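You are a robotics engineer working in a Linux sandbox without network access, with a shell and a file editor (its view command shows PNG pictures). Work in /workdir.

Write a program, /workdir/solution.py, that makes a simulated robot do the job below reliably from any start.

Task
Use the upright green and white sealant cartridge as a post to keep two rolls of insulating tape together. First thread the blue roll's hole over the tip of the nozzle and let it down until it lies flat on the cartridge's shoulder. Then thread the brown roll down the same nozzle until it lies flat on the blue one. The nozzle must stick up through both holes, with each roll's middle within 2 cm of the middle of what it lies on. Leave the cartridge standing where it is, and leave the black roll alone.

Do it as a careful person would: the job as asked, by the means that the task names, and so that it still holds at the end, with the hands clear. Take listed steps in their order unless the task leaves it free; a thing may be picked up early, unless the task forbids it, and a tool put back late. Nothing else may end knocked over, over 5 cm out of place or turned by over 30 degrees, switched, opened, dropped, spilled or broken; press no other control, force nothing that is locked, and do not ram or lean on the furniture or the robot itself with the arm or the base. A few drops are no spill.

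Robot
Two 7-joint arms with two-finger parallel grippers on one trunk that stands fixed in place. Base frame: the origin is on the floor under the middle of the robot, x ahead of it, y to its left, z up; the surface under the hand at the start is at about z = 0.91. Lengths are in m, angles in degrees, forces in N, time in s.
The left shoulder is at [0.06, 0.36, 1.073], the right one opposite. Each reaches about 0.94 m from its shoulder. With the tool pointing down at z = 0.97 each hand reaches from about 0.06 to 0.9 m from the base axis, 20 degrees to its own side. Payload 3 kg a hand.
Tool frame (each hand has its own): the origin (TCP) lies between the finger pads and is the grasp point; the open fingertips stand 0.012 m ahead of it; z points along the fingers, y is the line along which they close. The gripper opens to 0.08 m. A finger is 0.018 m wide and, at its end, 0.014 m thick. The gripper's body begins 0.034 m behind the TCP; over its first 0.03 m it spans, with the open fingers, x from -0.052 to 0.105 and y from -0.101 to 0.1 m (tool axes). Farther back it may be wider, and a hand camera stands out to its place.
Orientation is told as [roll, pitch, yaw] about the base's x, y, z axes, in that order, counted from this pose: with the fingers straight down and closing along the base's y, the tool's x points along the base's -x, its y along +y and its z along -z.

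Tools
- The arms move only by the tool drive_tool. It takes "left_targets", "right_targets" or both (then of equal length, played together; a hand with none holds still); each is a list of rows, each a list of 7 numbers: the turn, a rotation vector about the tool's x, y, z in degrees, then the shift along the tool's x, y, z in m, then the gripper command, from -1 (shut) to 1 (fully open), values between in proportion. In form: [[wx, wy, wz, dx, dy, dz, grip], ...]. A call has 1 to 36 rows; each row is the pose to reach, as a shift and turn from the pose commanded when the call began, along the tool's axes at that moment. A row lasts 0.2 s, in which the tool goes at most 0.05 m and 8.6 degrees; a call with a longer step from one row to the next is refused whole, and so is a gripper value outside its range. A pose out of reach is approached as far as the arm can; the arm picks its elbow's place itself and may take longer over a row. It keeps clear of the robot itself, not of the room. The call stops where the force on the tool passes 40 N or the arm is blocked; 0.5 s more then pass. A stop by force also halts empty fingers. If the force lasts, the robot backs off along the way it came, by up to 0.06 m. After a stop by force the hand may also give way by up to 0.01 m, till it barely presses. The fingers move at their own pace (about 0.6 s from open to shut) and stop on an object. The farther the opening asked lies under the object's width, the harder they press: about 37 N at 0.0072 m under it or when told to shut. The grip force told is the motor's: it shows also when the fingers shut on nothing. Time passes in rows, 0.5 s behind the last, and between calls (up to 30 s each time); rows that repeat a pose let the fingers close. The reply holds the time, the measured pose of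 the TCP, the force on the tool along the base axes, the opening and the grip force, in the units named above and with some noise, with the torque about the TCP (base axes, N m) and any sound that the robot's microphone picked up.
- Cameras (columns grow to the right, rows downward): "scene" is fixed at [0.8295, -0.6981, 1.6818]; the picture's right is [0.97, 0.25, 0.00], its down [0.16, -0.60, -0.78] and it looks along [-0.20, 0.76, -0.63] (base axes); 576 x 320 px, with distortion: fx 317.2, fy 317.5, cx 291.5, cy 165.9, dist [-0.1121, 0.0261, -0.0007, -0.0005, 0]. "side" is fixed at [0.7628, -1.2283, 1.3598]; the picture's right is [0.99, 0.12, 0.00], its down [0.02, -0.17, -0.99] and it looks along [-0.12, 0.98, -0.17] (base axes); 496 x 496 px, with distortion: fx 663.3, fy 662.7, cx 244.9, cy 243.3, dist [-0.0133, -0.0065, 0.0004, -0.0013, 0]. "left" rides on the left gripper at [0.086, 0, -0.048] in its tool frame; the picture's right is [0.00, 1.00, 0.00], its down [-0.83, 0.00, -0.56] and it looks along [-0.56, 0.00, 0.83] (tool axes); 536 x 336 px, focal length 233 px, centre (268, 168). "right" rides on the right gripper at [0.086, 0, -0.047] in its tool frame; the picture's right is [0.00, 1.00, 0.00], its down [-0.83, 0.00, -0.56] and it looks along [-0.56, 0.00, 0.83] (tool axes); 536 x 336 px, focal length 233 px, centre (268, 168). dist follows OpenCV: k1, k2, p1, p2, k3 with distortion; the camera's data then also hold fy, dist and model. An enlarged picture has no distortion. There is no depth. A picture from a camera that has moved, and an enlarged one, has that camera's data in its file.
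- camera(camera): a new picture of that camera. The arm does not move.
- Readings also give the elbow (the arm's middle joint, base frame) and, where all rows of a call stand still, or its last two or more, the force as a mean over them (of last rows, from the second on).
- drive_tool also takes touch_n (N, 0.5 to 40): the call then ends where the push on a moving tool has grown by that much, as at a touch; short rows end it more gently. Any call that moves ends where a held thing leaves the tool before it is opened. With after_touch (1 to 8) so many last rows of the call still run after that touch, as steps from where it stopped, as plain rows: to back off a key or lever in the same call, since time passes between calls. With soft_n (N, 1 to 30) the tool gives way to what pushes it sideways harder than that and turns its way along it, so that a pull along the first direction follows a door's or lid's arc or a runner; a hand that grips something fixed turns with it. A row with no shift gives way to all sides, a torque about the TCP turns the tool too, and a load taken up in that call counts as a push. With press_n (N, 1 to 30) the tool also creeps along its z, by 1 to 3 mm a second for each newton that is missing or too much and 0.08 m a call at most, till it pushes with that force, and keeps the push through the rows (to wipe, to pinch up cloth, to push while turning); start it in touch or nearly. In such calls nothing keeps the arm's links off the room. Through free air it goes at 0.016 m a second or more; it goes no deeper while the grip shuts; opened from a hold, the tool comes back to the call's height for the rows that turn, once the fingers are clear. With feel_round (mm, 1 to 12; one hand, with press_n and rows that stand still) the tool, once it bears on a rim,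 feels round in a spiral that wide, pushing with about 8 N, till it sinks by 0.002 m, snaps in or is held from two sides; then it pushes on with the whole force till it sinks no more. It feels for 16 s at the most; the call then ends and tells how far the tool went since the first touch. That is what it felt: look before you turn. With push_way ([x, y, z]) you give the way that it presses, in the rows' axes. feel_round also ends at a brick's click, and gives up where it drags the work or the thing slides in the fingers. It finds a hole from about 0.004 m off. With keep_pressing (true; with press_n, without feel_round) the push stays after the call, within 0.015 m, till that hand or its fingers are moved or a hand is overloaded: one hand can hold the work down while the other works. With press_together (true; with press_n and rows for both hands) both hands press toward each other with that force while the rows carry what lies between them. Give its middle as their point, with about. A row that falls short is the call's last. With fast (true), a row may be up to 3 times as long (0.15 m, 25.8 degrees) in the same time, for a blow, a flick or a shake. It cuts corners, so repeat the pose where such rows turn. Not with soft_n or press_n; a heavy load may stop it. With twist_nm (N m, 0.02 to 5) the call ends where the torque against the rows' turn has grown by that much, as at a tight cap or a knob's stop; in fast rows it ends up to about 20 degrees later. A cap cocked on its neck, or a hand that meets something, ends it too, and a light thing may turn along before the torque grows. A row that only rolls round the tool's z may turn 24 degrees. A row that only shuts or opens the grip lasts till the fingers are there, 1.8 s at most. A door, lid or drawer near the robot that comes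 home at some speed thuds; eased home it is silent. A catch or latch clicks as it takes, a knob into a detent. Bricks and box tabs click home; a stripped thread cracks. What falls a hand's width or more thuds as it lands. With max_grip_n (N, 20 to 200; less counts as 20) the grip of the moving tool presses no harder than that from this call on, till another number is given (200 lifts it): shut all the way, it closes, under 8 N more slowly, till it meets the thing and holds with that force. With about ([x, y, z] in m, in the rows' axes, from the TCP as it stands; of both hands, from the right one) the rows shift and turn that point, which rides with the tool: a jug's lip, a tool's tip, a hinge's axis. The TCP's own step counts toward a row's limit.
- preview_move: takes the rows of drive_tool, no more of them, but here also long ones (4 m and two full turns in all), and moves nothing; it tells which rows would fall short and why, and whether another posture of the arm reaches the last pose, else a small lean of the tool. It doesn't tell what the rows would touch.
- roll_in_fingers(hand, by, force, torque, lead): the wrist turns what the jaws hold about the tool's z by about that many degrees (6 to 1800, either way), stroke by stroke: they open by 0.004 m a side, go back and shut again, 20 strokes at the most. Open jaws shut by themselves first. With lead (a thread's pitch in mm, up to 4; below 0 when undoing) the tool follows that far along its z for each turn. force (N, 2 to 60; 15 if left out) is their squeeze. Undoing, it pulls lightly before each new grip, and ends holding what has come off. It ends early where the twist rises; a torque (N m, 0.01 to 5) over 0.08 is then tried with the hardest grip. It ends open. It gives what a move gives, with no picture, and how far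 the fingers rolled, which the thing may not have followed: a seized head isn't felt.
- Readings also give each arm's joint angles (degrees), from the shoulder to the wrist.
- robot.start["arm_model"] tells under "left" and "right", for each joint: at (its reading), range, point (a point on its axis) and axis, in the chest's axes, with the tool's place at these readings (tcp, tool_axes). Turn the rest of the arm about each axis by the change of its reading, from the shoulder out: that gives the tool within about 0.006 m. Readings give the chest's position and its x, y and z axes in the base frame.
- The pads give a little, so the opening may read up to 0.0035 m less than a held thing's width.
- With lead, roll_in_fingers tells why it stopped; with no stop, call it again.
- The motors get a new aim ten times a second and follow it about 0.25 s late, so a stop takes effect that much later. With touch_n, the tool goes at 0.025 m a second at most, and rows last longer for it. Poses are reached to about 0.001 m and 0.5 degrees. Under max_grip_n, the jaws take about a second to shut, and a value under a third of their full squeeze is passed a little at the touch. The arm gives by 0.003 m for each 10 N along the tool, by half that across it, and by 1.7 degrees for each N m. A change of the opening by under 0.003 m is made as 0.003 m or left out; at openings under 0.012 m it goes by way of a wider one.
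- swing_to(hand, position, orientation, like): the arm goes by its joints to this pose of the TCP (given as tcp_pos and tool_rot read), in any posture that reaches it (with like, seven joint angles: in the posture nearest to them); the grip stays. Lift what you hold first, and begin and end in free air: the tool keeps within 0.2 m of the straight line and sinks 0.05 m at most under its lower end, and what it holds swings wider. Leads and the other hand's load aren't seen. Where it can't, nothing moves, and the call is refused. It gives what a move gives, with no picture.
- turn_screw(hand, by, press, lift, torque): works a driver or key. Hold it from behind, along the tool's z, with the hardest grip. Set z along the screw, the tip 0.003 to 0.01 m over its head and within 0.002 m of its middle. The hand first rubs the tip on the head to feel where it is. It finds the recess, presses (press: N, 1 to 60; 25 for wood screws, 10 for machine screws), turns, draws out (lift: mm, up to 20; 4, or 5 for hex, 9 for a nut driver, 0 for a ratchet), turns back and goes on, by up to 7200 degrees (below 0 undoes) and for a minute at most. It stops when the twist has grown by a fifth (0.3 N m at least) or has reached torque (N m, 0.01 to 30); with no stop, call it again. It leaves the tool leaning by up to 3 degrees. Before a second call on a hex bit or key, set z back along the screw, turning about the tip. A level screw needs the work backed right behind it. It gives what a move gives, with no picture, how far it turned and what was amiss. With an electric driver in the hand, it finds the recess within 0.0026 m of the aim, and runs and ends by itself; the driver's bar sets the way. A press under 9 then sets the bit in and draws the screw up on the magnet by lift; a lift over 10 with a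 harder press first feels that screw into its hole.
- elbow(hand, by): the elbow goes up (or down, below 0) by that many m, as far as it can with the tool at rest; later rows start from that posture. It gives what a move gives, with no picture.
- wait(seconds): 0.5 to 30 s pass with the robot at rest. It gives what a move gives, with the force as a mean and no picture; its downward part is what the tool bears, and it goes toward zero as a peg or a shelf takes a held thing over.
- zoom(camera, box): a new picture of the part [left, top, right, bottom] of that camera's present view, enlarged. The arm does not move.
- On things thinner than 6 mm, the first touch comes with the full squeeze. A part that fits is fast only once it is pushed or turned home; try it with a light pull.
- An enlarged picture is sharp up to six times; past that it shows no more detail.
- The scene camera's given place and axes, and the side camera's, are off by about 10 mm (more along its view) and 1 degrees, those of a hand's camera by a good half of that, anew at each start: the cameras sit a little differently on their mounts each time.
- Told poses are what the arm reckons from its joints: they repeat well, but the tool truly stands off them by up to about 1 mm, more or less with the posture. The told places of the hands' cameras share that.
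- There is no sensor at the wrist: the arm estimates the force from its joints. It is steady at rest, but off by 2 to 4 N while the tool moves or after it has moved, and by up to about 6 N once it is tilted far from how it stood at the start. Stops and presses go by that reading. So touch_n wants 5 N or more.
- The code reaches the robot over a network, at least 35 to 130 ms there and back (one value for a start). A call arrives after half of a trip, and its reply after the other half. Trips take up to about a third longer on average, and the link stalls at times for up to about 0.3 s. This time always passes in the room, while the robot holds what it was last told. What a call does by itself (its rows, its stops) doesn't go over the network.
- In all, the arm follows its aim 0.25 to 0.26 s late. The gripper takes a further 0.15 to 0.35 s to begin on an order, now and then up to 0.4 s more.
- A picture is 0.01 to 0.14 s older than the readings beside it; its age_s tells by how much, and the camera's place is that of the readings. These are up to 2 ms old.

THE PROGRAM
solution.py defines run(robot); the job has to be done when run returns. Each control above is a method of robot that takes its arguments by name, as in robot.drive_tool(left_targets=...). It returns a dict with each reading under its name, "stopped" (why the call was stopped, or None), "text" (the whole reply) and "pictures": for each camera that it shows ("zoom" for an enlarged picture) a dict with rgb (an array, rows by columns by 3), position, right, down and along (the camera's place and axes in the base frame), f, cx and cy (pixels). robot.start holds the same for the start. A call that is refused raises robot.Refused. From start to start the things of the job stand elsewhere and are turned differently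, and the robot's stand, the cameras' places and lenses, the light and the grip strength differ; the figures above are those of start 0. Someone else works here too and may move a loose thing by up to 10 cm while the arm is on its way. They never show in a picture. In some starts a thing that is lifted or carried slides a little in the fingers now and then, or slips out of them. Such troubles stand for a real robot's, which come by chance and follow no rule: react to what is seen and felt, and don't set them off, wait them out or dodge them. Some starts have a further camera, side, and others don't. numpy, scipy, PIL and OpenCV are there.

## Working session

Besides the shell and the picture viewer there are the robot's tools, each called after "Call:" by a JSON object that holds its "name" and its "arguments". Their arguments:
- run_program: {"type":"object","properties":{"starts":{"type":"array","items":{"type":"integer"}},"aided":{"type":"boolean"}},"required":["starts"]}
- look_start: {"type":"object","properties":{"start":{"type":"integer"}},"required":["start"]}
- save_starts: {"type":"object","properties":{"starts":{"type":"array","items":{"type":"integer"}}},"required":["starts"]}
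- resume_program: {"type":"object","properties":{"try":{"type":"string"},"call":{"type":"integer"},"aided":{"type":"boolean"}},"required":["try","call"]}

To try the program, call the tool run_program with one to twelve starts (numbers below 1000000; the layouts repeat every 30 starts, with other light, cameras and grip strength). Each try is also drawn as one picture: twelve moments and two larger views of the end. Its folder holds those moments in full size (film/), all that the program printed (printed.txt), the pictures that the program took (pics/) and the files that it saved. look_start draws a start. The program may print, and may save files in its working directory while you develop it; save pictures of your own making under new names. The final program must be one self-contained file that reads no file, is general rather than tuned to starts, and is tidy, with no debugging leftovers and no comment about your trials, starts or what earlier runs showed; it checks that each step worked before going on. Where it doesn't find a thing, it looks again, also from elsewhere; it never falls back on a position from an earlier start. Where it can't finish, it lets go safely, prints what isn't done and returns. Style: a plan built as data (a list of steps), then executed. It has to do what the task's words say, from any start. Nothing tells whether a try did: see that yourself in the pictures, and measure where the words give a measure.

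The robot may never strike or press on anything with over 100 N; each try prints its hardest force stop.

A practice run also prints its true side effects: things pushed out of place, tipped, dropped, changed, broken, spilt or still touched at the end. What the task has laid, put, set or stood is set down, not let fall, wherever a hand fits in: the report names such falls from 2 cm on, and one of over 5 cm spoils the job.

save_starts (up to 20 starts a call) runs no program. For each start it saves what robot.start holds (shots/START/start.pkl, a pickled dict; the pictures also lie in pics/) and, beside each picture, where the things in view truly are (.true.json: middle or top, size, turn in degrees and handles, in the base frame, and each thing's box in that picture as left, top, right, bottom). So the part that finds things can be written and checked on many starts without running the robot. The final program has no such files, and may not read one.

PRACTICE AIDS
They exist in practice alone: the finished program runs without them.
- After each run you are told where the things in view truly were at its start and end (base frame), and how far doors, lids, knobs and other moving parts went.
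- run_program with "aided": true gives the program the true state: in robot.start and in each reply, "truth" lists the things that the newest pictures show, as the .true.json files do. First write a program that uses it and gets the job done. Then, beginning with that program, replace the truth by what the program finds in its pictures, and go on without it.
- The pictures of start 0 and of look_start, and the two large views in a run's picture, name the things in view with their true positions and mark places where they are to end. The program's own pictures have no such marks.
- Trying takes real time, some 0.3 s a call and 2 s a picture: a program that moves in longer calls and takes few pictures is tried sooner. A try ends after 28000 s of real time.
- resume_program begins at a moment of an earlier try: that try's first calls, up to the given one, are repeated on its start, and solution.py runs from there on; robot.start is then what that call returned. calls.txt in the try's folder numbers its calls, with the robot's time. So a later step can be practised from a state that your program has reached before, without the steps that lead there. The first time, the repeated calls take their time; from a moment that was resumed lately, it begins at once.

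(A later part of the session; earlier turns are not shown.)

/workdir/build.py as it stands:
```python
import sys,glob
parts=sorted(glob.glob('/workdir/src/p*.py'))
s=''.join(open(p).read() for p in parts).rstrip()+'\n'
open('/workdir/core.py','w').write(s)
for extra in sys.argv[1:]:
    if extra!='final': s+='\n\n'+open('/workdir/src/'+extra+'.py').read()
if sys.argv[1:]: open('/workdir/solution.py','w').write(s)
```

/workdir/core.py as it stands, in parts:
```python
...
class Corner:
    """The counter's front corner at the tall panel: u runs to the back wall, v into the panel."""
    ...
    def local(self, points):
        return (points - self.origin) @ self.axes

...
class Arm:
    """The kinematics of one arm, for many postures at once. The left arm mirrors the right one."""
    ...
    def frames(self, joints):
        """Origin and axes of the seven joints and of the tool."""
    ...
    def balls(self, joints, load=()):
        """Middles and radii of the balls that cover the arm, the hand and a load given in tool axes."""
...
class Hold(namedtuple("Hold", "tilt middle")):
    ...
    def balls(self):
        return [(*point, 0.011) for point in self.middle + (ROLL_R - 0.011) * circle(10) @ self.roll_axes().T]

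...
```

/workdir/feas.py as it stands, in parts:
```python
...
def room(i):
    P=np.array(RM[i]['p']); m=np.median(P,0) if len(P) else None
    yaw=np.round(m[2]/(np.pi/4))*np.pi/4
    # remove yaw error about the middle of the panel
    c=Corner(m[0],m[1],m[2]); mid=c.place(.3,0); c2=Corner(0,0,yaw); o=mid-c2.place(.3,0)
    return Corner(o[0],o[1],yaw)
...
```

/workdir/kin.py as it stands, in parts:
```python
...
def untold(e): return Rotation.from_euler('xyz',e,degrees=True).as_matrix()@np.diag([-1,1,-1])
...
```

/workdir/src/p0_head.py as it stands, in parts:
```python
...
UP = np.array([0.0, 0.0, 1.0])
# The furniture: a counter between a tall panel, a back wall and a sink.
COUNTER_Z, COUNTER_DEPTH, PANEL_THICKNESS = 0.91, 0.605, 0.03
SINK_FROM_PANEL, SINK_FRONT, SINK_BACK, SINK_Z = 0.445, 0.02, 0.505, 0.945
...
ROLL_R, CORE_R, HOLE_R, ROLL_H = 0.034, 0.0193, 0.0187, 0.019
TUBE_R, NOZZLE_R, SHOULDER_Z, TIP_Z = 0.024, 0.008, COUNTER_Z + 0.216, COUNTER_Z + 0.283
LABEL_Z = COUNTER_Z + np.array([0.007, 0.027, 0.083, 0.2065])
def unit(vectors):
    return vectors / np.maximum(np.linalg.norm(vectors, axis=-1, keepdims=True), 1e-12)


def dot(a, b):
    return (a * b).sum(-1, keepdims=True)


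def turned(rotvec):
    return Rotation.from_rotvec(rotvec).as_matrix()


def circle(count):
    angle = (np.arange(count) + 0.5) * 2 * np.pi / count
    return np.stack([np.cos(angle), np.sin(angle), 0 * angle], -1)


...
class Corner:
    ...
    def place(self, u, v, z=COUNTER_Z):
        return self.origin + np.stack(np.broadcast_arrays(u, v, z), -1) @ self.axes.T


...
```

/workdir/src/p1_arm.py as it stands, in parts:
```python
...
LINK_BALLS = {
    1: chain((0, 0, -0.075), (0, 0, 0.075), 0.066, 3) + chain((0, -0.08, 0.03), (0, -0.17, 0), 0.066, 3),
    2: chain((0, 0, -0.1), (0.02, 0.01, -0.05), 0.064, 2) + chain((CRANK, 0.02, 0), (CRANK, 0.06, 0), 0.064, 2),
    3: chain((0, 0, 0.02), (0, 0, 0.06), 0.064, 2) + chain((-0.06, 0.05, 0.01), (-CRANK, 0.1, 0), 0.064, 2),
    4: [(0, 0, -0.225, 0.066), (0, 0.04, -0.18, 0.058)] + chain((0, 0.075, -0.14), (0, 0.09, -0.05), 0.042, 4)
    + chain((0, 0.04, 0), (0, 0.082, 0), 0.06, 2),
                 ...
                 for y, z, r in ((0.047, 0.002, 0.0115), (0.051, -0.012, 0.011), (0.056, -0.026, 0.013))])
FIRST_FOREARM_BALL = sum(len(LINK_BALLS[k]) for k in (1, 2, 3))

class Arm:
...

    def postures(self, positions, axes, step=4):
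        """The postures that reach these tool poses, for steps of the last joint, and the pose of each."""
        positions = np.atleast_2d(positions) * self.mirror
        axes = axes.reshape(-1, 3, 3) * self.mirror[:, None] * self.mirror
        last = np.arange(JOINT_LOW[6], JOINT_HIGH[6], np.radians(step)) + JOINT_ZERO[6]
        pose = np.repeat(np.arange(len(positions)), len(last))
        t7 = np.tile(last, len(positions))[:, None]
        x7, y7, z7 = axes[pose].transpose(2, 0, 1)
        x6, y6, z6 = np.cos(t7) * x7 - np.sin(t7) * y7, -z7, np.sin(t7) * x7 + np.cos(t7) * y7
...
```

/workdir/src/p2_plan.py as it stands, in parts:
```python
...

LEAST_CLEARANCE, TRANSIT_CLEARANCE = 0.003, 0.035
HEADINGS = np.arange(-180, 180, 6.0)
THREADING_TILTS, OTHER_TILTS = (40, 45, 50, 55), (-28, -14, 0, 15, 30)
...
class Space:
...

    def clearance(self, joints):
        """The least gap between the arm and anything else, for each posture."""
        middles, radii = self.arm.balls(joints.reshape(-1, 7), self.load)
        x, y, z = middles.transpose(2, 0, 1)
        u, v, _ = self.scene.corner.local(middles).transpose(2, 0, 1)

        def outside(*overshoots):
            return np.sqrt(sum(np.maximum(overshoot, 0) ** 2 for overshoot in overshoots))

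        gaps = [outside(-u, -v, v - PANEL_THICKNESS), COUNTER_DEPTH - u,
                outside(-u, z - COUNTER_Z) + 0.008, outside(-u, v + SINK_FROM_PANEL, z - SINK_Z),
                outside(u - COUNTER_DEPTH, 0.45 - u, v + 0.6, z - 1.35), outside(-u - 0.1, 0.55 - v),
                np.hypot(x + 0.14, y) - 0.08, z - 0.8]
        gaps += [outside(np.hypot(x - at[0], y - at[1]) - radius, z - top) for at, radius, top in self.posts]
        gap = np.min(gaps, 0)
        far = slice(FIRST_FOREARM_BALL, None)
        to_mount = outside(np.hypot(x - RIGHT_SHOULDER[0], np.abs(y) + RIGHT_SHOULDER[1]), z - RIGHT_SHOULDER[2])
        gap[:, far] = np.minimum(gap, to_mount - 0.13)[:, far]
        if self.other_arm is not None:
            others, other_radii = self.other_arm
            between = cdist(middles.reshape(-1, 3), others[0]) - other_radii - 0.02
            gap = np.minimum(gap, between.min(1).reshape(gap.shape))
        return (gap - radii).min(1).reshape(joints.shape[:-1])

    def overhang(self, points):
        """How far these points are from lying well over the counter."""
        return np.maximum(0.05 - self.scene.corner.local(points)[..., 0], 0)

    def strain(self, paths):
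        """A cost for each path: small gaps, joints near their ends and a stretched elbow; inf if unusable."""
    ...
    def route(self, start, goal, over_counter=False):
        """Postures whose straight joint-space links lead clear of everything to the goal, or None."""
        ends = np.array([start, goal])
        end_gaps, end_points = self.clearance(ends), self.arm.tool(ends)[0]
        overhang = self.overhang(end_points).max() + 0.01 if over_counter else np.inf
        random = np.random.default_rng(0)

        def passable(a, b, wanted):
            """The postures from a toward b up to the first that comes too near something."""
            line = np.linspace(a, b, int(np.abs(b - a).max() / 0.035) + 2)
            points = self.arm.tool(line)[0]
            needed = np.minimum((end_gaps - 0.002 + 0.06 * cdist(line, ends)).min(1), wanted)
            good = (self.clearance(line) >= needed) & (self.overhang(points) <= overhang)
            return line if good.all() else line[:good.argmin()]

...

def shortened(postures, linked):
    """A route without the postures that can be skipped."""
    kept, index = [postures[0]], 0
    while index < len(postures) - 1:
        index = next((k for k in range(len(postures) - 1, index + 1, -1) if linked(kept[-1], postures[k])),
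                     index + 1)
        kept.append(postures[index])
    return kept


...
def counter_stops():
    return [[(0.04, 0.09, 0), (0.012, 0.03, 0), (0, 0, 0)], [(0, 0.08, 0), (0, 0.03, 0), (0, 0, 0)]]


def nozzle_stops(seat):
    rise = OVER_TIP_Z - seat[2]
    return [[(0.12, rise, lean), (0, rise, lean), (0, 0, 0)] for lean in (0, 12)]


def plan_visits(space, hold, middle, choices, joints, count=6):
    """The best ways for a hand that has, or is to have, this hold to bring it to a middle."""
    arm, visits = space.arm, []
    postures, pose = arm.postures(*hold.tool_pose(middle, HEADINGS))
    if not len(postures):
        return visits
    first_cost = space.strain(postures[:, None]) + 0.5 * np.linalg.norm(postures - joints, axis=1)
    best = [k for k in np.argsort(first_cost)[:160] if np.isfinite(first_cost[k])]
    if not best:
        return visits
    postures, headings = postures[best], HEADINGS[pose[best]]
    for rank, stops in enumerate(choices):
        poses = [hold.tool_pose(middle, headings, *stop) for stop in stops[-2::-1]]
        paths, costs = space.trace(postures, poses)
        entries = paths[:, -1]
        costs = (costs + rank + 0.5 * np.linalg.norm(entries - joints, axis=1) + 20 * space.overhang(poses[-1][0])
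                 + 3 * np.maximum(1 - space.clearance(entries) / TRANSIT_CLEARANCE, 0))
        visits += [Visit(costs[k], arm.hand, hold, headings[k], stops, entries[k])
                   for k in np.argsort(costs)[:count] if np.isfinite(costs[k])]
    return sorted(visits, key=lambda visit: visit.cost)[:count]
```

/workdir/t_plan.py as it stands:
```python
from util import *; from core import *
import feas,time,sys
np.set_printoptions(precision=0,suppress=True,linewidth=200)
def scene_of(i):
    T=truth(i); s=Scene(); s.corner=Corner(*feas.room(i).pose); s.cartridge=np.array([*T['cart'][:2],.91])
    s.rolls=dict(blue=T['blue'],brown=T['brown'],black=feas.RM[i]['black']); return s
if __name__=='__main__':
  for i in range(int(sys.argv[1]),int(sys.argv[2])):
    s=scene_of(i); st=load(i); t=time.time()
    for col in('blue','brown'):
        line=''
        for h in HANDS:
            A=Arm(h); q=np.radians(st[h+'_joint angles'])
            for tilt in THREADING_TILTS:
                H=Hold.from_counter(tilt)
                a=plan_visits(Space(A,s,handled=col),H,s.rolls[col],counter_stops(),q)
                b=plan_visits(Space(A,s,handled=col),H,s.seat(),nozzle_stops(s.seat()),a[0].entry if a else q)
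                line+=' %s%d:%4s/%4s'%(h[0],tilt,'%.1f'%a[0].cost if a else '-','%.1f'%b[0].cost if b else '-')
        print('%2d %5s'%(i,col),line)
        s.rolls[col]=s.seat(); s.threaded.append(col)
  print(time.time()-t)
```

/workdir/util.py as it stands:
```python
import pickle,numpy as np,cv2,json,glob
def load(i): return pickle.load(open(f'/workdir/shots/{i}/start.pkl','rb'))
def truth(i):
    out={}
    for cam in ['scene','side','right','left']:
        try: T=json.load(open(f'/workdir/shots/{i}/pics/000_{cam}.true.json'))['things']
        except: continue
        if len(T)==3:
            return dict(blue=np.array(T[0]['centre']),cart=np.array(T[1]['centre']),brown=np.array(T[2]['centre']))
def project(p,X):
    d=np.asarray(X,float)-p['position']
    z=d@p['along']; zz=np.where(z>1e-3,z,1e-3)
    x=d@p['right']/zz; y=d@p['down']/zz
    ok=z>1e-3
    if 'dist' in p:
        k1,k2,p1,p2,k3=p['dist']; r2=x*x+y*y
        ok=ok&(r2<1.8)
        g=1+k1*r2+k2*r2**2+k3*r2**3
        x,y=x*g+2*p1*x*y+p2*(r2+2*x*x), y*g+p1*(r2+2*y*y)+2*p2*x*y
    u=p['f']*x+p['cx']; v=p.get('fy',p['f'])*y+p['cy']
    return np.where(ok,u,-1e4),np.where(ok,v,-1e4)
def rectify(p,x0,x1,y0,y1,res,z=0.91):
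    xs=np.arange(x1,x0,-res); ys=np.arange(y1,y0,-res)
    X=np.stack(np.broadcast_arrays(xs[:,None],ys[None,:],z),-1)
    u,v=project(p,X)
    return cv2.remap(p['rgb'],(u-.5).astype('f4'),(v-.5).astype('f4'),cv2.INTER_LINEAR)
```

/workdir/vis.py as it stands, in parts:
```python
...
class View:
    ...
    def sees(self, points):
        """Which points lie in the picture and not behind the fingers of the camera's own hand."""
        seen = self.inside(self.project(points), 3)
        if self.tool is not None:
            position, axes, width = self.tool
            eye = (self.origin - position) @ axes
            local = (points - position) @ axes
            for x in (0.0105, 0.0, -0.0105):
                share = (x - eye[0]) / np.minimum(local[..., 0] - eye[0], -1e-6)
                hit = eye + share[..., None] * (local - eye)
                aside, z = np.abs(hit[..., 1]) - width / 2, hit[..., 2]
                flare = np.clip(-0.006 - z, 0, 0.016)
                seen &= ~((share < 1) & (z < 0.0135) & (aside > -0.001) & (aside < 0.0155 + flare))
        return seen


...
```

Call:
{"name": "run_program", "arguments": {"starts": [7,22], "aided": true}}

```text
start 7: the program ran to its end; ended at 264 s after 70 calls; force stops 0; side effects: none; picture: runs/010_start7/film.png
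truly, at the start (base frame, m): roll of insulating tape middle [0.419, -0.05, 0.919], turned -179.0 degrees; caulk cartridge middle [0.917, -0.196, 1.051], turned 3.0 degrees; roll of insulating tape middle [0.543, -0.292, 0.919], turned 44.0 degrees
truly, at the end (base frame, m): roll of insulating tape middle [0.419, -0.05, 0.919], turned -179.0 degrees; caulk cartridge middle [0.917, -0.196, 1.051], turned 3.0 degrees; roll of insulating tape middle [0.543, -0.292, 0.919], turned 44.0 degrees; roll of insulating tape middle [0.843, -0.23, 0.919], turned -90.0 degrees
[ 118.4  -70.  -100.5  136.4 -159.1   24.1  -93.6] ball 21 -8.3 [1.9, 3.0, 2.3] : the arm was blocked (forearm on something outside); the co
[ -18.8   60.3   44.6   95.9  -49.1  -19.5 -185.3] ball 22 -12.4 [3.7, 2.3, 0.9] 
[ 116.9  -71.  -100.7  136.2 -152.    18.2 -104.6] ball 21 -8.4 [1.7, 2.2, 1.6] : the arm was blocked (forearm on something outside); the co
[-84.7 -65.9 102.1 131.3 -29.6 -24.4 -84.4] ball 57 1.0 [2.7, 2.6, 3.0] : the force on the tool changed by as much as was asked; the
[-88.3 -71.2  99.3 136.8 -22.5 -17.5 -81.1] ball 21 -3.4 [0.7, 3.7, 2.2] 
[-86.3 -60.4 102.7 135.8 -14.5 -19.6 -99.7] ball 21 1.7 [1.8, 3.4, 0.2] : the arm was blocked (forearm on something outside); the co
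[  69.1   57.5  -61.3  109.8   -2.2  -19.1 -123.4] ball 21 -8.2 [1.8, 3.5, 0.9] : the arm was blocked (forearm on something outside); the co
[ 76.1  71.3 -73.8 104.9 -34.8  -8.8 -73.2] ball 21 0.2 [2.9, 3.7, 2.5] : the force on the tool changed by as much as was asked; the
[  71.6   58.6  -64.7  113.3   -5.7  -29.  -121. ] ball 21 -8.4 [2.6, 2.7, 1.2] : the arm was blocked (forearm on something outside); the co
[ -93.8  -64.   101.8  139.8   -6.8  -21.8 -102.5] ball 21 -9.0 [2.8, 3.0, 1.3] 
[ 77.9  66.5 -71.3 110.3 -27.8 -12.5 -85.4] ball 21 -5.2 [2.9, 3.5, 2.6] 
[  66.1   57.   -59.3  107.    -7.   -23.  -123. ] ball 21 -8.6 [3.4, 3.1, 0.6] : the arm was blocked (forearm on something outside); the co

start 22: the program ran to its end; ended at 272 s after 82 calls; force stops 0; side effects: none; picture: runs/010_start22/film.png
truly, at the start (base frame, m): roll of insulating tape middle [0.724, 0.271, 0.919], turned 118.0 degrees; caulk cartridge middle [0.82, 0.383, 1.051], turned 171.0 degrees; roll of insulating tape middle [0.628, 0.038, 0.919], turned -39.0 degrees
truly, at the end (base frame, m): roll of insulating tape middle [0.724, 0.271, 0.919], turned 118.0 degrees; caulk cartridge middle [0.82, 0.383, 1.051], turned 171.0 degrees; roll of insulating tape middle [0.628, 0.038, 0.919], turned -39.0 degrees; roll of insulating tape middle [0.873, 0.12, 0.919], turned -90.0 degrees; carton of strip lights middle [1.2, -0.22, 1.327], turned -90.0 degrees
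[ 56.   75.8 -68.6  77.2 -27.8  32.8 -73.7] ball 21 -11.7 [-3.5, 0.9, -2.0] 
[  64.8   59.   -60.3  108.    12.4  -14.9 -133.9] ball 21 -9.2 [-3.2, 1.8, 2.3]  the arm was blocked (forearm on something outside); the com
[  19.4   82.7  -22.1   20.1  -50.4   -0.9 -107.4] ball 21 -10.1 [-0.4, 1.9, 2.3]  the arm was blocked (forearm on something outside); the com
[  58.9   80.2  -75.9   84.8    8.1  -16.8 -112.3] ball 21 -8.5 [-2.3, 3.7, 3.6] 
[  -2.5   48.7   18.4   98.7  -17.7  -27.3 -184.3] ball 22 -11.7 [-0.8, 2.5, 4.1]  the arm was blocked; the commanded pose is now the measured
[  41.9   68.   -50.4   69.4   -9.9   -9.3 -121.1] ball 21 -8.7 [-1.5, 2.7, 2.4]  the arm was blocked; the commanded pose is now the measured
[ 64.7  59.3 -64.9 108.1 -21.6  -8.3 -98.7] ball 21 0.3 [-2.6, 0.4, 1.5]  the force on the tool changed by as much as was asked; the 
[ 46.8  71.4 -55.2  64.3 -32.4  -9.2 -95. ] ball 21 -8.6 [-1.2, 2.3, 3.1] 
[ 63.6  69.4 -65.8  89.4 -25.1  24.5 -78.2] ball 21 -9.8 [-3.9, 1.6, 1.5] 
[ 69.4  67.1 -69.3 103.  -20.7  -3.4 -90.2] ball 21 -6.1 [-1.6, 2.3, 2.4] 
[  48.6   64.7  -52.7   79.   -16.6   -4.  -111.1] ball 21 -7.9 [-2.2, 3.3, 1.8] 
[ 61.5  72.3 -68.4  88.7 -36.4  20.3 -67.2] ball 21 -9.7 [-2.7, 0.5, 1.8] 
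[  44.    75.3  -57.5   65.9   29.2   -7.2 -148.4] ball 21 -6.1 [-2.2, 1.2, 1.4]  the arm was blocked (forearm on something outside); the com
[ 24.5  75.  -24.3  35.6 -58.7   2.5 -95.8] ball 21 -10.0 [-2.5, 1.6, 1.9] 
[ 49.9  77.8 -67.8  68.   -3.9  41.4 -91.5] ball 21 -10.1 [-4.4, 1.1, -1.1] 
[  47.1   78.7  -67.7   59.5  -11.4   -7.6 -101.7] ball 21 0.1 [-0.6, -0.6, 0.8]  the force on the tool changed by as much as was asked; the
```

```bash
cd /workdir && python3 - <<'EOF'
from t_plan import *
np.set_printoptions(precision=1,suppress=True,linewidth=200)
for run,co,rolls in (('010_start7',Corner(.3449,.0637,0),[(.419,-.05),(.543,-.292),(.843,-.23)]),('010_start22',Corner(.4981,.414,0),[(.724,.271),(.628,.038),(.873,.12)])):
  for h,q,stp in pickle.load(open(f'runs/{run}/touch.pkl','rb')):
    A=Arm(h); C,r=A.balls(q); C=C[0]; L=co.local(C)
    d=np.hypot(np.maximum(-L[:,0],0),np.maximum(C[:,2]-.91,0))-r
    dr=np.min([np.hypot(np.maximum(np.hypot(*(C[:,:2]-b).T)-.034,0),np.maximum(C[:,2]-.929,0))-r for b in rolls],0)
    ds=np.hypot(np.hypot(np.maximum(-L[:,0],0),np.maximum(L[:,1]+.445,0)),np.maximum(C[:,2]-.92,0))-r
    k=np.argsort(d)[:4]; F=A.frames(q)
    print(h[0],k,d[k]*1000,'roll %d %.0f'%(dr.argmin(),dr.min()*1000),'sink %d %.0f'%(ds.argmin(),ds.min()*1000),'down in f5',-F[4][1][0][2]*100,'L',L[k[0]]*100,(stp or '')[32:60])
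EOF
```

```text
r [21 57 59 19] [-8.3 15.8 15.8 20.7] roll 21 18 sink 19 26 down in f5 [22.5 90.3 36.6] L [  9.4 -35.5  96.2] the arm was blocked (forearm
r [22 20 21 57] [-12.4  -8.8  -5.7  20.4] roll 22 30 sink 22 120 down in f5 [74.2 -7.5 66.6] L [ 28.1 -26.9  95.8] 
r [21 19 57 59] [-8.4 20.5 24.2 24.3] roll 21 24 sink 19 23 down in f5 [34.9 86.7 35.6] L [  8.7 -36.   96.2] the arm was blocked (forearm
r [57 59 21 61] [1.  1.  1.5 9.9] roll 21 43 sink 21 150 down in f5 [-28.4  86.5  41.3] L [ 22.9 -14.9  92.4] the force on the tool change
r [21 57 59 58] [-3.4  6.6  6.6 14.2] roll 45 16 sink 56 82 down in f5 [-25.7  90.5  34. ] L [  7.7 -30.2  96.7] 
r [21 59 57 60] [ 1.7 26.9 26.9 35.7] roll 21 47 sink 56 143 down in f5 [-1.2 87.3 48.7] L [  7.2 -24.6  97.2] the arm was blocked (forearm
r [21 20 19 59] [-8.2 23.4 31.9 43.7] roll 19 50 sink 22 160 down in f5 [34.  75.3 56.3] L [ 20.  -20.2  96.2] the arm was blocked (forearm
r [21 59 57 60] [0.2 0.2 0.2 7.5] roll 21 37 sink 21 157 down in f5 [-32.   88.5  33.8] L [ 20.  -23.4  97. ] the force on the tool change
r [21 20 19 18] [-8.4 25.3 30.3 50.5] roll 20 42 sink 22 150 down in f5 [25.6 80.1 54.1] L [ 18.8 -22.2  96.2] the arm was blocked (forearm
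r [21 19 20 59] [-9.  24.5 28.4 29.4] roll 60 25 sink 64 58 down in f5 [ 3.7 89.  45.3] L [  8.4 -31.6  96.1] 
r [21 59 57 60] [-5.2  5.2  5.2 13.5] roll 18 44 sink 21 165 down in f5 [-16.5  89.5  41.4] L [ 17.8 -22.5  96.5] 
r [21 20 19 59] [-8.6 23.5 31.7 46.2] roll 20 54 sink 22 159 down in f5 [30.5 76.4 56.9] L [ 20.9 -20.7  96.1] the arm was blocked (forearm
l [21 19 57 59] [-11.7  13.3  22.4  22.4] roll 21 30 sink 24 91 down in f5 [-14.   94.7  29.1] L [ 15.8 -24.   95.8] 
l [21 20 19 57] [-9.2 18.1 31.7 46.9] roll 21 36 sink 21 126 down in f5 [51.  65.  56.3] L [  7.6 -26.4  96.1] he arm was blocked (forearm 
l [21 19 18 20] [-10.1  10.2  20.8  29.2] roll 21 32 sink 45 90 down in f5 [29.  93.7 19.7] L [ 23.4 -26.4  96. ] he arm was blocked (forearm 
l [21 19 18 20] [-8.5 13.3 24.6 30.1] roll 21 25 sink 16 132 down in f5 [32.4 91.9 22.4] L [ 16.7 -23.8  96.2] 
l [22 20 21 59] [-11.7  -8.8  -6.3  10.1] roll 22 18 sink 56 108 down in f5 [59.1 -6.  80.4] L [ 12.3 -17.2  95.8] he arm was blocked; the comm
l [21 19 20 18] [-8.7 24.  24.9 40.6] roll 20 28 sink 45 107 down in f5 [42.7 80.  42.1] L [ 19.  -25.4  96.1] he arm was blocked; the comm
l [21 59 57 64] [ 0.3 19.  19.  28.2] roll 62 20 sink 38 141 down in f5 [ 5.9 86.1 50.5] L [  6.1 -20.3  97. ] he force on the tool changed
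l [21 19 20 59] [-8.6 19.3 30.7 31.6] roll 21 25 sink 64 48 down in f5 [ 2.4 93.7 34.9] L [ 17.9 -27.5  96.1] 
l [21 59 57 60] [-9.8  7.   7.  13.2] roll 45 17 sink 24 85 down in f5 [-4.  92.4 38. ] L [ 10.9 -26.8  96. ] 
l [21 57 59 19] [-6.1 17.2 17.2 24.9] roll 64 18 sink 38 100 down in f5 [-1.8 91.4 40.5] L [  7.1 -23.9  96.4] 
l [21 19 20 57] [-7.9 26.2 27.3 33.7] roll 59 18 sink 45 87 down in f5 [29.7 83.9 45.6] L [ 15.5 -26.   96.2] 
l [21 57 59 58] [-9.7  3.   3.   7.3] roll 39 13 sink 24 91 down in f5 [-27.5  89.8  34.4] L [ 11.8 -22.1  96. ] 
l [21 20 19 22] [-6.1 14.7 26.5 38.5] roll 19 26 sink 21 102 down in f5 [78.5 49.6 37.1] L [ 21.5 -28.9  96.4] he arm was blocked (forearm 
l [21 19 18 20] [-10.   15.5  29.3  29.8] roll 57 29 sink 64 56 down in f5 [11.1 94.7 30.2] L [ 22.2 -26.4  96. ] 
l [21 19 57 59] [-10.1  13.7  19.9  20. ] roll 19 33 sink 21 125 down in f5 [27.2 92.6 26.3] L [ 19.4 -26.4  96. ] 
l [21 19 18 20] [ 0.1 21.5 32.9 40.4] roll 19 34 sink 45 94 down in f5 [17.1 96.  22.1] L [ 20.5 -27.5  97. ] he force on the tool changed
```

```bash
cd /workdir/src && cat > p3_vision.py <<'EOF'

# ------------------------------------------------------------------------------------------------ seeing

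# Weights of the logarithmic red, green and blue.
LIGHT, GREEN, BLUE, TAN = np.array([[1 / 3] * 3, [-0.5, 1, -0.5], [-1, 0, 1], [0.7, 0.5, -0.2]])
ROLL_HUES = {"blue": np.array([-0.6, -0.6, 0.9]), "brown": np.array([0.9, -0.7, -0.5]), "black": -0.9 * LIGHT}

Fit = namedtuple("Fit", "values share")


class View:
    """A picture in logarithmic colours, with the camera that took it and the hand that carries the camera."""

    def __init__(self, picture, tool=None, mount=np.zeros(6)):
        self.log = cv2.GaussianBlur(np.log(picture["rgb"].astype(np.float32) + 16), (0, 0), 0.7)
        told_axes = np.array([picture[key] for key in ("right", "down", "along")], float).T
        self.eye = picture["position"] + told_axes @ mount[:3]
        self.axes = told_axes @ turned(mount[3:])
        self.focal = np.array([picture["f"], picture.get("fy", picture["f"])])
        self.centre = np.array([picture["cx"], picture["cy"]]) - 0.5
        self.dist = picture.get("dist")
        self.tool = tool

    def project(self, points):
        local = (points - self.eye) @ self.axes
        ahead = local[..., 2:] > 0.01
        xy = local[..., :2] / np.where(ahead, local[..., 2:], 1)
        if self.dist is not None:
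            k1, k2, p1, p2, k3 = self.dist
            r2, cross = dot(xy, xy), 2 * xy[..., :1] * xy[..., 1:]
            ahead = ahead & (r2 < 2)
            xy = xy * (1 + r2 * (k1 + r2 * (k2 + r2 * k3))) + cross * [p1, p2] + (r2 + 2 * xy ** 2) * [p2, p1]
        return np.where(ahead, xy * self.focal + self.centre, -1e3)

    def inside(self, pixels):
        return ((pixels > 2) & (pixels < np.array(self.log.shape[1::-1]) - 3)).all(-1)

    def colours(self, pixels):
        flat = np.clip(pixels, -1e3, 1e4).reshape(-1, 2).astype(np.float32)
        padded = np.resize(flat, (-(-len(flat) // 256), 256, 2))
        values = cv2.remap(self.log, padded, None, cv2.INTER_LINEAR, borderMode=cv2.BORDER_REPLICATE)
        return values.reshape(-1, 3)[:len(flat)].reshape(*pixels.shape[:-1], 3)

    def sample(self, points):
        """The colours at these points of the room; nan outside the picture."""
        pixels = self.project(points)
        return np.where(self.inside(pixels)[..., None], self.colours(pixels), np.nan)

    def normals(self, points, tangent, side):
        """The pixels of points on edges, and the direction across each edge toward its side."""
        pixels = self.project(points)
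        normal = unit(self.project(points + 1e-4 * tangent) - pixels)[:, ::-1] * [1, -1]
        return pixels, normal * np.sign(dot(self.project(points + 1e-4 * side) - pixels, normal))

    def sees(self, points):
        """Which points lie in the picture and not behind the fingers of the camera's own hand."""
        seen = self.inside(self.project(points))
        if self.tool is not None:
            position, axes, width = self.tool
            eye, local = (self.eye - position) @ axes, (points - position) @ axes
            for x in (0.0105, 0.0, -0.0105):
                share = (x - eye[0]) / np.minimum(local[..., 0] - eye[0], -1e-6)
                hit = eye + share[..., None] * (local - eye)
                aside, z = np.abs(hit[..., 1]) - width / 2, hit[..., 2]
                thickness = 0.0155 + np.clip(-0.006 - z, 0, 0.016)
                seen &= ~((share < 1) & (z < 0.0135) & (aside > -0.001) & (aside < thickness))
        return seen


class Outline:
    """Points on a thing's edges: each has a tangent, a side, and the change of colour toward that side."""

    def __init__(self):
        self.parts = []

    def add(self, points, tangent, side, change, shown=True, thin_line=False):
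        count = len(points)
        self.parts.append([points] + [np.broadcast_to(v, (count, 3)) for v in (tangent, side, change)]
                          + [np.broadcast_to(v, count) for v in (shown, thin_line)])
        return self

    def edge(self, start, end, count, side, change, shown=True):
        return self.add(np.linspace(start, end, count), unit(np.subtract(end, start)), side, change, shown)

    def arrays(self):
        return [np.concatenate(column) for column in zip(*self.parts)]


def fit_outline(view, outline_of, guess, spread, reaches, faintest=0.06):
    """Moves a model's values until its outline lies on the picture's edges, sought so many pixels far.

    Gives the values, and the share of the outline in view that lies on an edge.
    """
    guess, spread = np.array(guess, float), np.array(spread, float)
    values, share = guess, 0.0
    for reach in reaches:
        *columns, shown, thin_line = outline_of(values).arrays()
        use = shown & view.sees(columns[0])
        if use.sum() < max(12, 0.3 * shown.sum()):
            return Fit(values, 0.0)
        points, tangent, side, change = (column[use] for column in columns)
        pixels, normal = view.normals(points, tangent, side)
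        steps = np.arange(-reach - 2, reach + 2.1, 0.5)
        profile = (view.colours(pixels[:, None] + steps[:, None] * normal[:, None]) * change[:, None]).sum(-1)
        flanks = profile[:, :-8], profile[:, 8:]
        ridge = profile[:, 4:-4] - np.maximum(*flanks) / 2 - sum(flanks) / 4
        response = np.where(thin_line[use, None], ridge, profile[:, 6:-2] - profile[:, 2:-6])
        steps = steps[4:-4]
        peak = (response * np.exp(-0.5 * (steps / reach) ** 2))[:, 1:-1].argmax(1) + 1
        before, top, after = (response[np.arange(len(peak)), peak + k] for k in (-1, 0, 1))
        between = 0.25 * (after - before) / np.maximum(2 * top - before - after, 1e-6)
        offset, strength = steps[peak] + np.clip(between, -0.5, 0.5), np.clip(top / faintest - 0.5, 0, 1)
        slope = np.hstack([dot(view.project(outline_of(values + nudge).arrays()[0][use]) - pixels, normal)
                           for nudge in 0.01 * np.diag(spread)]) / 0.01
        move = np.zeros(len(values))
        for scale in np.geomspace(reach, max(0.5, reach / 6), 6):
            weighted = slope.T * strength / (1 + ((offset - slope @ move) / scale) ** 2) ** 2 / 2
            move = np.linalg.solve(weighted @ slope + np.eye(len(values)),
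                                   weighted @ offset + (guess - values) / spread)
        values = values + move * spread
        share = float(np.mean((np.abs(offset - slope @ move) < 1.2) & (top > faintest)))
    return Fit(values, share)


def pad_outline(width):
    """The edges of the two dark finger pads as the hand's camera sees them, in tool axes."""
    half, thick, root, back, tip = 0.00875, 0.009, 0.0082, -0.0055, 0.01
    outline = Outline()
    for s in (1, -1):
        y = s * width / 2
        (outline
         .edge((half, y + s * thick, back + 0.001), (half, y + s * thick, tip - 0.002), 12, (0, s, 0), LIGHT)
         .edge((half - 0.003, y + s * root, back), (0.002 - half, y + s * root, back), 10, (0, s, 0), LIGHT)
         .edge((half - 0.0003, y + s * 0.001, tip), (half - 0.0003, y + s * 0.008, tip), 8, (0, 0, 1), LIGHT)
         .edge((-half, y + s * 0.001, back), (-half, y + s * 0.007, back), 8, (0, 0, -1), LIGHT)
         .edge((-half, y, back + 0.0005), (-half, y, back + 0.005), 5, (0, -s, 0), LIGHT))
    return outline


def find_mount(picture, tool):
    """How a hand's camera truly sits, as shift and turn in its own axes, from where it shows the pads."""
    view, (position, axes, width) = View(picture), tool
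    points, tangent, side, change, _, _ = pad_outline(width).arrays()
    points, tangent, side = position + points @ axes.T, tangent @ axes.T, side @ axes.T
    shifts = np.mgrid[-12:13, -12:13, -22:23:2].reshape(3, -1).T / 1000
    pixels, (_, normal) = view.project(points - (shifts @ view.axes.T)[:, None]), view.normals(points, tangent, side)
    contrast = (view.colours(pixels + 2.5 * normal) - view.colours(pixels - 2.5 * normal)) @ LIGHT
    guess = shifts[np.clip(contrast, -0.2, 0.7).sum(1).argmax()]

    def outline_of(values):
        local = ((points - view.eye) @ view.axes - values[:3]) @ turned([0, 0, values[3]])
        return Outline().add(view.eye + local @ view.axes.T, tangent, side, change)

    values, share = fit_outline(view, outline_of, [*guess, 0], [0.005, 0.005, 0.005, 0.008], (4, 3, 2), 0.12)
    return Fit(np.insert(values, 3, [0, 0]), share)


def search_corner(views, near):
    """The corner whose panel, back wall and sink edges best match the pictures, round a point on the counter."""
    cell, best, found = 0.008, -np.inf, None
    u, v = np.mgrid[-0.72:0.72:cell, -0.8:0.6:cell]

    def edge(grid, axis, length, full, middle):
        step = np.nan_to_num(np.roll(grid, -1, axis) - np.roll(grid, 1, axis))
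        run = uniform_filter1d(np.clip(step / full, -1, 1), round(length / cell), 1 - axis)
        return np.roll(maximum_filter1d(run, 3, axis), [-round(m / cell) for m in middle], (0, 1))

    for yaw in np.radians(np.arange(-72, 73, 3)):
        points, score = Corner(*near[:2], yaw).place(u, v), 0
        for view in views:
            colours = view.sample(points)
            light, blue = colours @ LIGHT, colours @ BLUE
            score = (score + 2 * edge(-light, 1, COUNTER_DEPTH, 0.3, (COUNTER_DEPTH / 2, 0))
                     + edge(light, 0, SINK_FROM_PANEL, 0.2, (COUNTER_DEPTH, -SINK_FROM_PANEL / 2))
                     + edge(-blue, 1, 0.48, 0.15, ((SINK_FRONT + SINK_BACK) / 2, -SINK_FROM_PANEL))
                     + edge(blue, 0, 0.4, 0.15, (SINK_FRONT, -SINK_FROM_PANEL - 0.2)))
        score[(u > 0.02) | (u < -COUNTER_DEPTH) | (v < 0) | (v > 0.55)] = -np.inf
        if score.max() > best:
            best, found = score.max(), Corner(*points.reshape(-1, 3)[score.argmax(), :2], yaw)
    return found


def fit_corner(view, corner, spread=(0.006, 0.006, 0.012), reaches=(6, 4, 2)):
    """The corner's pose from the edges of the panel, the back wall and the sink."""
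    facing, rim, sink = corner.local(view.eye)[1] < -0.02, COUNTER_Z + 0.002, -SINK_FROM_PANEL

    def outline_of(pose):
        at, (u, v, _) = Corner(*pose).place, Corner(*pose).axes.T
        return (Outline()
                .edge(at(0.02, -PANEL_SEAM), at(COUNTER_DEPTH - 0.02, -PANEL_SEAM), 70, -v, LIGHT, facing)
                .edge(at(0, 0, COUNTER_Z + 0.02), at(0, 0, COUNTER_Z + 0.4), 20, -u, LIGHT, facing)
                .edge(at(COUNTER_DEPTH, -0.03), at(COUNTER_DEPTH, -0.5), 30, u, LIGHT, facing)
                .edge(at(SINK_FRONT + 0.02, sink, rim), at(SINK_BACK - 0.02, sink, rim), 25, -v, BLUE)
                .edge(at(SINK_FRONT, sink - 0.03, rim), at(SINK_FRONT, sink - 0.3, rim), 12, u, BLUE)
                .edge(at(SINK_BACK, sink - 0.03, rim), at(SINK_BACK, sink - 0.3, rim), 12, -u, BLUE))

    return fit_outline(view, outline_of, corner.pose, spread, reaches)


def search_cartridge(views, near=(0.6, 0), reach=(0.55, 1), step=0.008):
    """The foot's place at which the pictures best show the green label between white, and how well they do."""
    x, y = (np.arange(middle - half, middle + half, step) for middle, half in zip(near, reach))
    feet = np.stack(np.meshgrid(x, y, 0.0), -1).reshape(-1, 1, 3)
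    label = np.linspace(LABEL_Z[2] + 0.012, LABEL_Z[3] - 0.012, 6)[:, None] * UP
    white = np.array([LABEL_Z[1:3].mean(), LABEL_Z[2] - 0.012, LABEL_Z[3] + 0.012])[:, None] * UP
    score = 0
    for view in views:
        toward = unit((view.eye - feet) * [1, 1, 0])
        front, aside = feet + TUBE_R * toward, 1.7 * TUBE_R * np.cross(UP, toward)
        on, band, plain, left, right = (
            np.clip(np.nan_to_num(view.sample(points) @ GREEN) / 0.3 - 0.5, 0, 1).mean(1)
            for points in (front + label, front + LABEL_Z[:2].mean() * UP, front + white,
                           feet + aside + label, feet - aside + label))
        score = score + np.maximum(on + 0.3 * band - plain - (left + right) / 2, 0)
    return Fit(feet[score.argmax(), 0, :2], score.max())


def fit_cartridge(view, guess, capped=False):
    """The place of the cartridge's foot from the edges of its label, whose top a threaded roll may hide."""
    ring = circle(48)

    def outline_of(xy):
        foot = np.array([*xy, 0.0])
        gap = max(np.linalg.norm((view.eye - foot)[:2]), ROLL_R + 0.001)
        toward, cosine = (view.eye - foot) * [1, 1, 0] / gap, TUBE_R / gap
        top = LABEL_Z[3]
        if capped:
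            top = min(top, SHOULDER_Z - (view.eye[2] - SHOULDER_Z) * ROLL_R * 0.8 / gap)
        outline = Outline()
        for s in (1, -1):
            out = cosine * toward + s * np.sqrt(1 - cosine ** 2) * np.cross(UP, toward)
            line = np.linspace(LABEL_Z[2] + 0.005, LABEL_Z[3] - 0.005, 16)[:, None] * UP
            outline.add(foot + TUBE_R * out + line, UP, -out, GREEN, line[:, 2] < top)
        for z, green_side in zip(LABEL_Z[1:], (-UP, UP, -UP)):
            outline.add(foot + TUBE_R * ring + z * UP, np.cross(UP, ring), green_side, GREEN,
                        (ring @ toward > cosine + 0.2) & (z <= top))
        return outline

    return fit_outline(view, outline_of, guess[:2], (0.01, 0.01), (7, 4, 2))


def roll_outline(view, middle, axes, hue, foot_shown=True):
    """A roll's outer edges and the thin light line of its core, as a camera sees them."""
    ring, up = circle(48) @ axes.T, axes[:, 2]
    tangent, top, bottom = np.cross(up, ring), middle + ROLL_H / 2 * up, middle - ROLL_H / 2 * up
    facing = dot(view.eye - middle - ROLL_R * ring, ring)[:, 0] > 0
    return (Outline()
            .add(top + (ROLL_R - 0.0003) * ring, tangent, -ring, hue, ~facing)
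            .add(bottom + (ROLL_R - 0.0003) * ring, tangent, -ring, hue, facing & foot_shown)
            .add(top + CORE_R * ring, tangent, ring, TAN, thin_line=True))


def roll_contrast(view, middles):
    """The colour of a lying roll's face less that of its surroundings, for each of these middles."""
    tops = middles[..., None, :] + ROLL_H / 2 * UP
    face = view.sample(tops + np.concatenate([radius * circle(10) for radius in (0.0235, 0.03)]))
    around = view.sample(tops + 0.054 * circle(12))
    order = np.argsort(-(around @ LIGHT), -1)[..., 3:5, None]
    return face - np.take_along_axis(around, order, -2).mean(-2, keepdims=True)


def find_rolls(view, corner):
    """The rolls that lie on the counter in a picture, as a fit of the middle for each colour."""
    grid = corner.place(*np.mgrid[0:COUNTER_DEPTH - 0.025:0.005, -0.8:-0.025:0.005], COUNTER_Z + ROLL_H / 2)
    contrast, found = np.nan_to_num(roll_contrast(view, grid)), {}
    for colour, hue in ROLL_HUES.items():
        score = np.clip(contrast @ hue / 0.8, -0.3, 1).mean(-1) + np.clip(-contrast @ LIGHT, -0.3, 0.5).mean(-1)
        peaks = (score == maximum_filter(score, 9)) & (score > 0.3)
        for guess in grid[peaks][np.argsort(-score[peaks])[:5]]:
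            xy, share = fit_outline(view, lambda xy: roll_outline(view, np.array([*xy, guess[2]]), np.eye(3), hue),
                                    guess[:2], (0.006, 0.006), (5, 3, 2))
            middle = np.array([*xy, guess[2]])
            if share > 0.3:
                found.setdefault(colour, []).append((middle, share, np.nanmedian(roll_contrast(view, middle), 0)))
    return found

EOF
sed -i 's/^COUNTER_Z, COUNTER_DEPTH, PANEL_THICKNESS = 0.91, 0.605, 0.03/COUNTER_Z, COUNTER_DEPTH, PANEL_THICKNESS, PANEL_SEAM = 0.91, 0.605, 0.03, 0.002/' p0_head.py
python3 - <<'EOF'
import re
s=open('p2_plan.py').read()
s=s.replace('''    def clearance(self, joints):
        """The least gap between the arm and anything else, for each posture."""
        middles, radii = self.arm.balls(joints.reshape(-1, 7), self.load)
''','''    def clearance(self, joints, drift=0.0):
        """The least gap between the arm and anything else for each posture, if the links may drift so far."""
        middles, radii = self.arm.balls(joints.reshape(-1, 7), self.load)
        of_hand = np.arange(len(radii)) >= FIRST_HAND_BALL
''')
s=s.replace('''                outside(-u, z - COUNTER_Z) + 0.008, outside(-u, v + SINK_FROM_PANEL, z - SINK_Z),
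                outside(u - COUNTER_DEPTH, 0.45 - u, v + 0.6, z - 1.35), outside(-u - 0.1, 0.55 - v),
                np.hypot(x + 0.14, y) - 0.08, z - 0.8]
''','''                outside(-u, z - COUNTER_Z) + 0.012 * of_hand, outside(-u, v + SINK_FROM_PANEL, z - SINK_Z),
                outside(-u - 0.1, 0.55 - v), np.hypot(x + 0.14, y) - 0.08, z - 0.8]
''')
s=s.replace("return (gap - radii).min(1)","return (gap - radii - drift * ~of_hand).min(1)")
s=s.replace("self.clearance(ends), self","self.clearance(ends, SWING_DRIFT), self")
s=s.replace("self.clearance(line) >= needed","self.clearance(line, SWING_DRIFT) >= needed")
s=s.replace("LEAST_CLEARANCE, TRANSIT_CLEARANCE = 0.003, 0.035","LEAST_CLEARANCE, TRANSIT_CLEARANCE, SWING_DRIFT = 0.003, 0.035, 0.015")
s=s.replace("HEADINGS = np.arange(-180, 180, 6.0)","HEADINGS = np.arange(-180, 180, 4.0)")
s=s.replace('''            good = (self.clearance(line, SWING_DRIFT) >= needed) & (self.overhang(points) <= overhang)
''','''            good = ((self.clearance(line, SWING_DRIFT) >= needed) & (self.overhang(points) <= overhang)
                    & (oddness(line) <= oddness(ends).max() + 0.1))
''')
s=s.replace('''def shortened(postures, linked):''','''def oddness(joints):
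    """How far a posture leans back or hangs its elbow out; a swing lands true only where this is small."""
    degrees = np.degrees(joints)
    return np.maximum(-42 - degrees[..., 1], 0) / 10 + np.maximum(np.abs(degrees[..., 2]) - 70, 0) / 15


def shortened(postures, linked):''')
s=s.replace('''    return [[(0.04, 0.09, 0), (0.012, 0.03, 0), (0, 0, 0)], [(0, 0.08, 0), (0, 0.03, 0), (0, 0, 0)]]''',
'''    return [[(0.1, 0.26, 0), (0.04, 0.08, 0), (0.012, 0.028, 0), (0, 0, 0)],
            [(0.02, 0.26, 0), (0.01, 0.08, 0), (0, 0.028, 0), (0, 0, 0)],
            [(0.04, 0.12, 0), (0.02, 0.07, 0), (0, 0.028, 0), (0, 0, 0)]]''')
s=s.replace('''    return [[(0.12, rise, lean), (0, rise, lean), (0, 0, 0)] for lean in (0, 12)]''',
'''    return [[(0.125, rise, lean), (short, rise, lean), (0, 0, 0)] for short, lean in ((0, 0), (0.003, 10), (0.005, 18))]''')
s=s.replace('''        costs = (costs + rank + 0.5 * np.linalg.norm(entries - joints, axis=1) + 20 * space.overhang(poses[-1][0])
                 + 3 * np.maximum(1 - space.clearance(entries) / TRANSIT_CLEARANCE, 0))''',
'''        costs = (costs + 1.5 * rank + 0.5 * np.linalg.norm(entries - joints, axis=1) + 3 * oddness(entries)
                 + 25 * space.overhang(poses[-1][0])
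                 + 4 * np.maximum(1 - space.clearance(entries, SWING_DRIFT) / TRANSIT_CLEARANCE, 0) ** 2)''')
s=s.replace("first_cost = space.strain(postures[:, None]) + 0.5 * np.linalg.norm(postures - joints, axis=1)",
 "first_cost = space.strain(postures[:, None]) + oddness(postures) + 0.5 * np.linalg.norm(postures - joints, axis=1)")
s=s.replace("np.argsort(first_cost)[:160]","np.argsort(first_cost)[:250]")
open('p2_plan.py','w').write(s)
s=open('p1_arm.py').read()
s=s.replace("FIRST_FOREARM_BALL = sum(len(LINK_BALLS[k]) for k in (1, 2, 3))","FIRST_FOREARM_BALL, FIRST_HAND_BALL = np.cumsum([len(balls) for balls in LINK_BALLS.values()])[[2, 4]]")
open('p1_arm.py','w').write(s)
EOF
cd .. && python3 build.py && cat > t_rolls.py <<'EOF'
from util import *; from core import *; import feas,sys,time,warnings
from kin import untold
np.set_printoptions(precision=2,suppress=True,linewidth=220)
for i in range(int(sys.argv[1]),int(sys.argv[2])):
    s=load(i);T=truth(i); co=Corner(*feas.room(i%30).pose)
    for c,p in s['pictures'].items():
        if c=='side': continue
        if c=='scene': v=View(p)
        else:
            tool=(np.array(s[c+'_tcp_pos']),untold(s[c+'_tool_rot']),s[c+'_width']); v=View(p,tool,find_mount(p,tool).values)
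        t=time.time(); F=find_rolls(v,co)
        for col,L in F.items():
            for m,sh,con in L:
                who=[k for k in('blue','brown') if np.linalg.norm(T[k]-m)<.035]
                print(i,c,col,who[0] if who else 'other',*co.local(m)[:2].round(3),'%.2f'%sh,'%.2f %.2f %.2f'%(con@LIGHT,con@BLUE,con@GREEN), '%.0f'%(np.linalg.norm(T[who[0]]-m)*1000) if who else -1)
print(time.time()-t,file=sys.stderr)
EOF
export OMP_NUM_THREADS=1; (python3 t_rolls.py 0 20 > /tmp/a.txt & python3 t_rolls.py 20 40 > /tmp/b.txt; wait); cat /tmp/a.txt /tmp/b.txt > /tmp/r.txt; wc -l /tmp/r.txt; grep -E '^(0|1|11) ' /tmp/r.txt
```

```text
761 /tmp/r.txt
0 scene blue blue 0.031 -0.03 0.83 -0.56 0.59 -0.11 31
0 scene blue other 0.382 -0.274 0.93 -1.00 -0.02 -0.04 -1
0 scene brown brown 0.278 -0.363 0.98 -0.78 -0.43 -0.03 18
0 scene brown other 0.382 -0.274 0.94 -1.01 -0.00 -0.02 -1
0 scene black other 0.382 -0.274 0.93 -1.00 -0.03 -0.04 -1
0 scene black brown 0.279 -0.363 0.98 -0.78 -0.43 -0.03 18
0 scene black blue 0.032 -0.035 0.71 -0.59 0.65 -0.14 25
0 right blue blue 0.049 -0.058 0.97 -0.58 0.90 -0.11 4
0 right blue other 0.389 -0.296 0.96 -0.60 -0.03 -0.03 -1
0 right brown brown 0.287 -0.381 0.93 -0.54 -0.23 -0.04 3
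0 right brown other 0.388 -0.296 0.86 -0.61 -0.02 -0.02 -1
0 right black other 0.388 -0.296 0.92 -0.61 -0.03 -0.03 -1
0 right black brown 0.287 -0.381 0.94 -0.54 -0.23 -0.04 3
0 right black blue 0.049 -0.058 0.93 -0.59 0.90 -0.11 4
0 left blue blue 0.048 -0.054 1.00 -0.48 0.59 -0.12 1
0 left blue other 0.387 -0.289 0.67 -0.59 -0.05 -0.03 -1
0 left brown brown 0.286 -0.374 0.74 -0.62 -0.31 -0.05 4
0 left brown other 0.385 -0.288 0.65 -0.61 -0.04 -0.04 -1
0 left black other 0.386 -0.288 0.66 -0.60 -0.04 -0.03 -1
0 left black brown 0.286 -0.374 0.84 -0.62 -0.31 -0.04 4
1 scene blue blue 0.045 -0.028 0.79 -0.58 0.64 -0.09 19
1 scene blue other 0.348 -0.281 0.99 -0.95 0.03 -0.03 -1
1 scene brown brown 0.229 -0.358 0.99 -0.73 -0.37 -0.03 17
1 scene brown other 0.349 -0.282 0.97 -0.95 -0.00 -0.01 -1
1 scene black other 0.348 -0.281 0.97 -0.95 0.01 -0.02 -1
1 scene black brown 0.23 -0.359 1.00 -0.72 -0.35 -0.04 17
1 scene black blue 0.047 -0.03 0.65 -0.62 0.66 -0.10 20
1 right blue blue 0.031 -0.04 0.93 -0.59 0.95 -0.09 2
1 right blue other 0.34 -0.297 0.99 -0.60 0.00 -0.02 -1
1 right brown brown 0.219 -0.374 0.90 -0.51 -0.22 -0.05 2
1 right brown other 0.339 -0.296 1.00 -0.60 0.00 -0.02 -1
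1 right black other 0.339 -0.297 1.00 -0.60 0.00 -0.02 -1
1 right black brown 0.22 -0.373 0.93 -0.51 -0.22 -0.04 2
1 left blue blue 0.023 -0.041 1.00 -0.53 0.60 -0.11 6
1 left blue other 0.552 -0.71 0.31 -0.20 0.39 0.05 -1
1 left brown brown 0.209 -0.373 0.74 -0.58 -0.29 -0.05 10
1 left black blue 0.023 -0.041 0.75 -0.53 0.68 -0.13 6
1 left black brown 0.209 -0.373 0.85 -0.58 -0.30 -0.05 10
11 scene blue blue 0.315 -0.18 0.98 -0.57 0.87 -0.09 25
11 scene brown brown 0.176 -0.225 0.97 -0.83 -0.42 -0.04 24
11 scene black brown 0.176 -0.224 0.98 -0.83 -0.42 -0.04 24
11 scene black blue 0.315 -0.181 0.98 -0.58 0.88 -0.09 26
11 right blue blue 0.288 -0.171 0.77 -0.43 0.62 -0.14 3
11 right blue other 0.451 -0.291 0.50 -0.70 -0.01 -0.02 -1
11 right brown brown 0.152 -0.215 0.85 -0.67 -0.25 -0.04 2
11 right brown other 0.448 -0.292 0.52 -0.72 0.00 -0.03 -1
11 right black other 0.45 -0.292 0.54 -0.71 -0.00 -0.02 -1
11 right black brown 0.152 -0.215 0.83 -0.67 -0.25 -0.04 2
11 right black blue 0.287 -0.171 0.77 -0.43 0.62 -0.13 4
11 left blue blue 0.287 -0.172 0.83 -0.36 0.52 -0.14 4
11 left blue other 0.451 -0.292 0.55 -0.74 -0.02 -0.03 -1
11 left brown brown 0.15 -0.215 0.80 -0.56 -0.21 -0.04 4
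11 left brown other 0.448 -0.291 0.52 -0.76 -0.00 -0.04 -1
11 left black other 0.45 -0.291 0.54 -0.74 -0.01 -0.04 -1
11 left black brown 0.151 -0.215 0.82 -0.55 -0.20 -0.04 30.10584831237792969
0.11042308807373047
```

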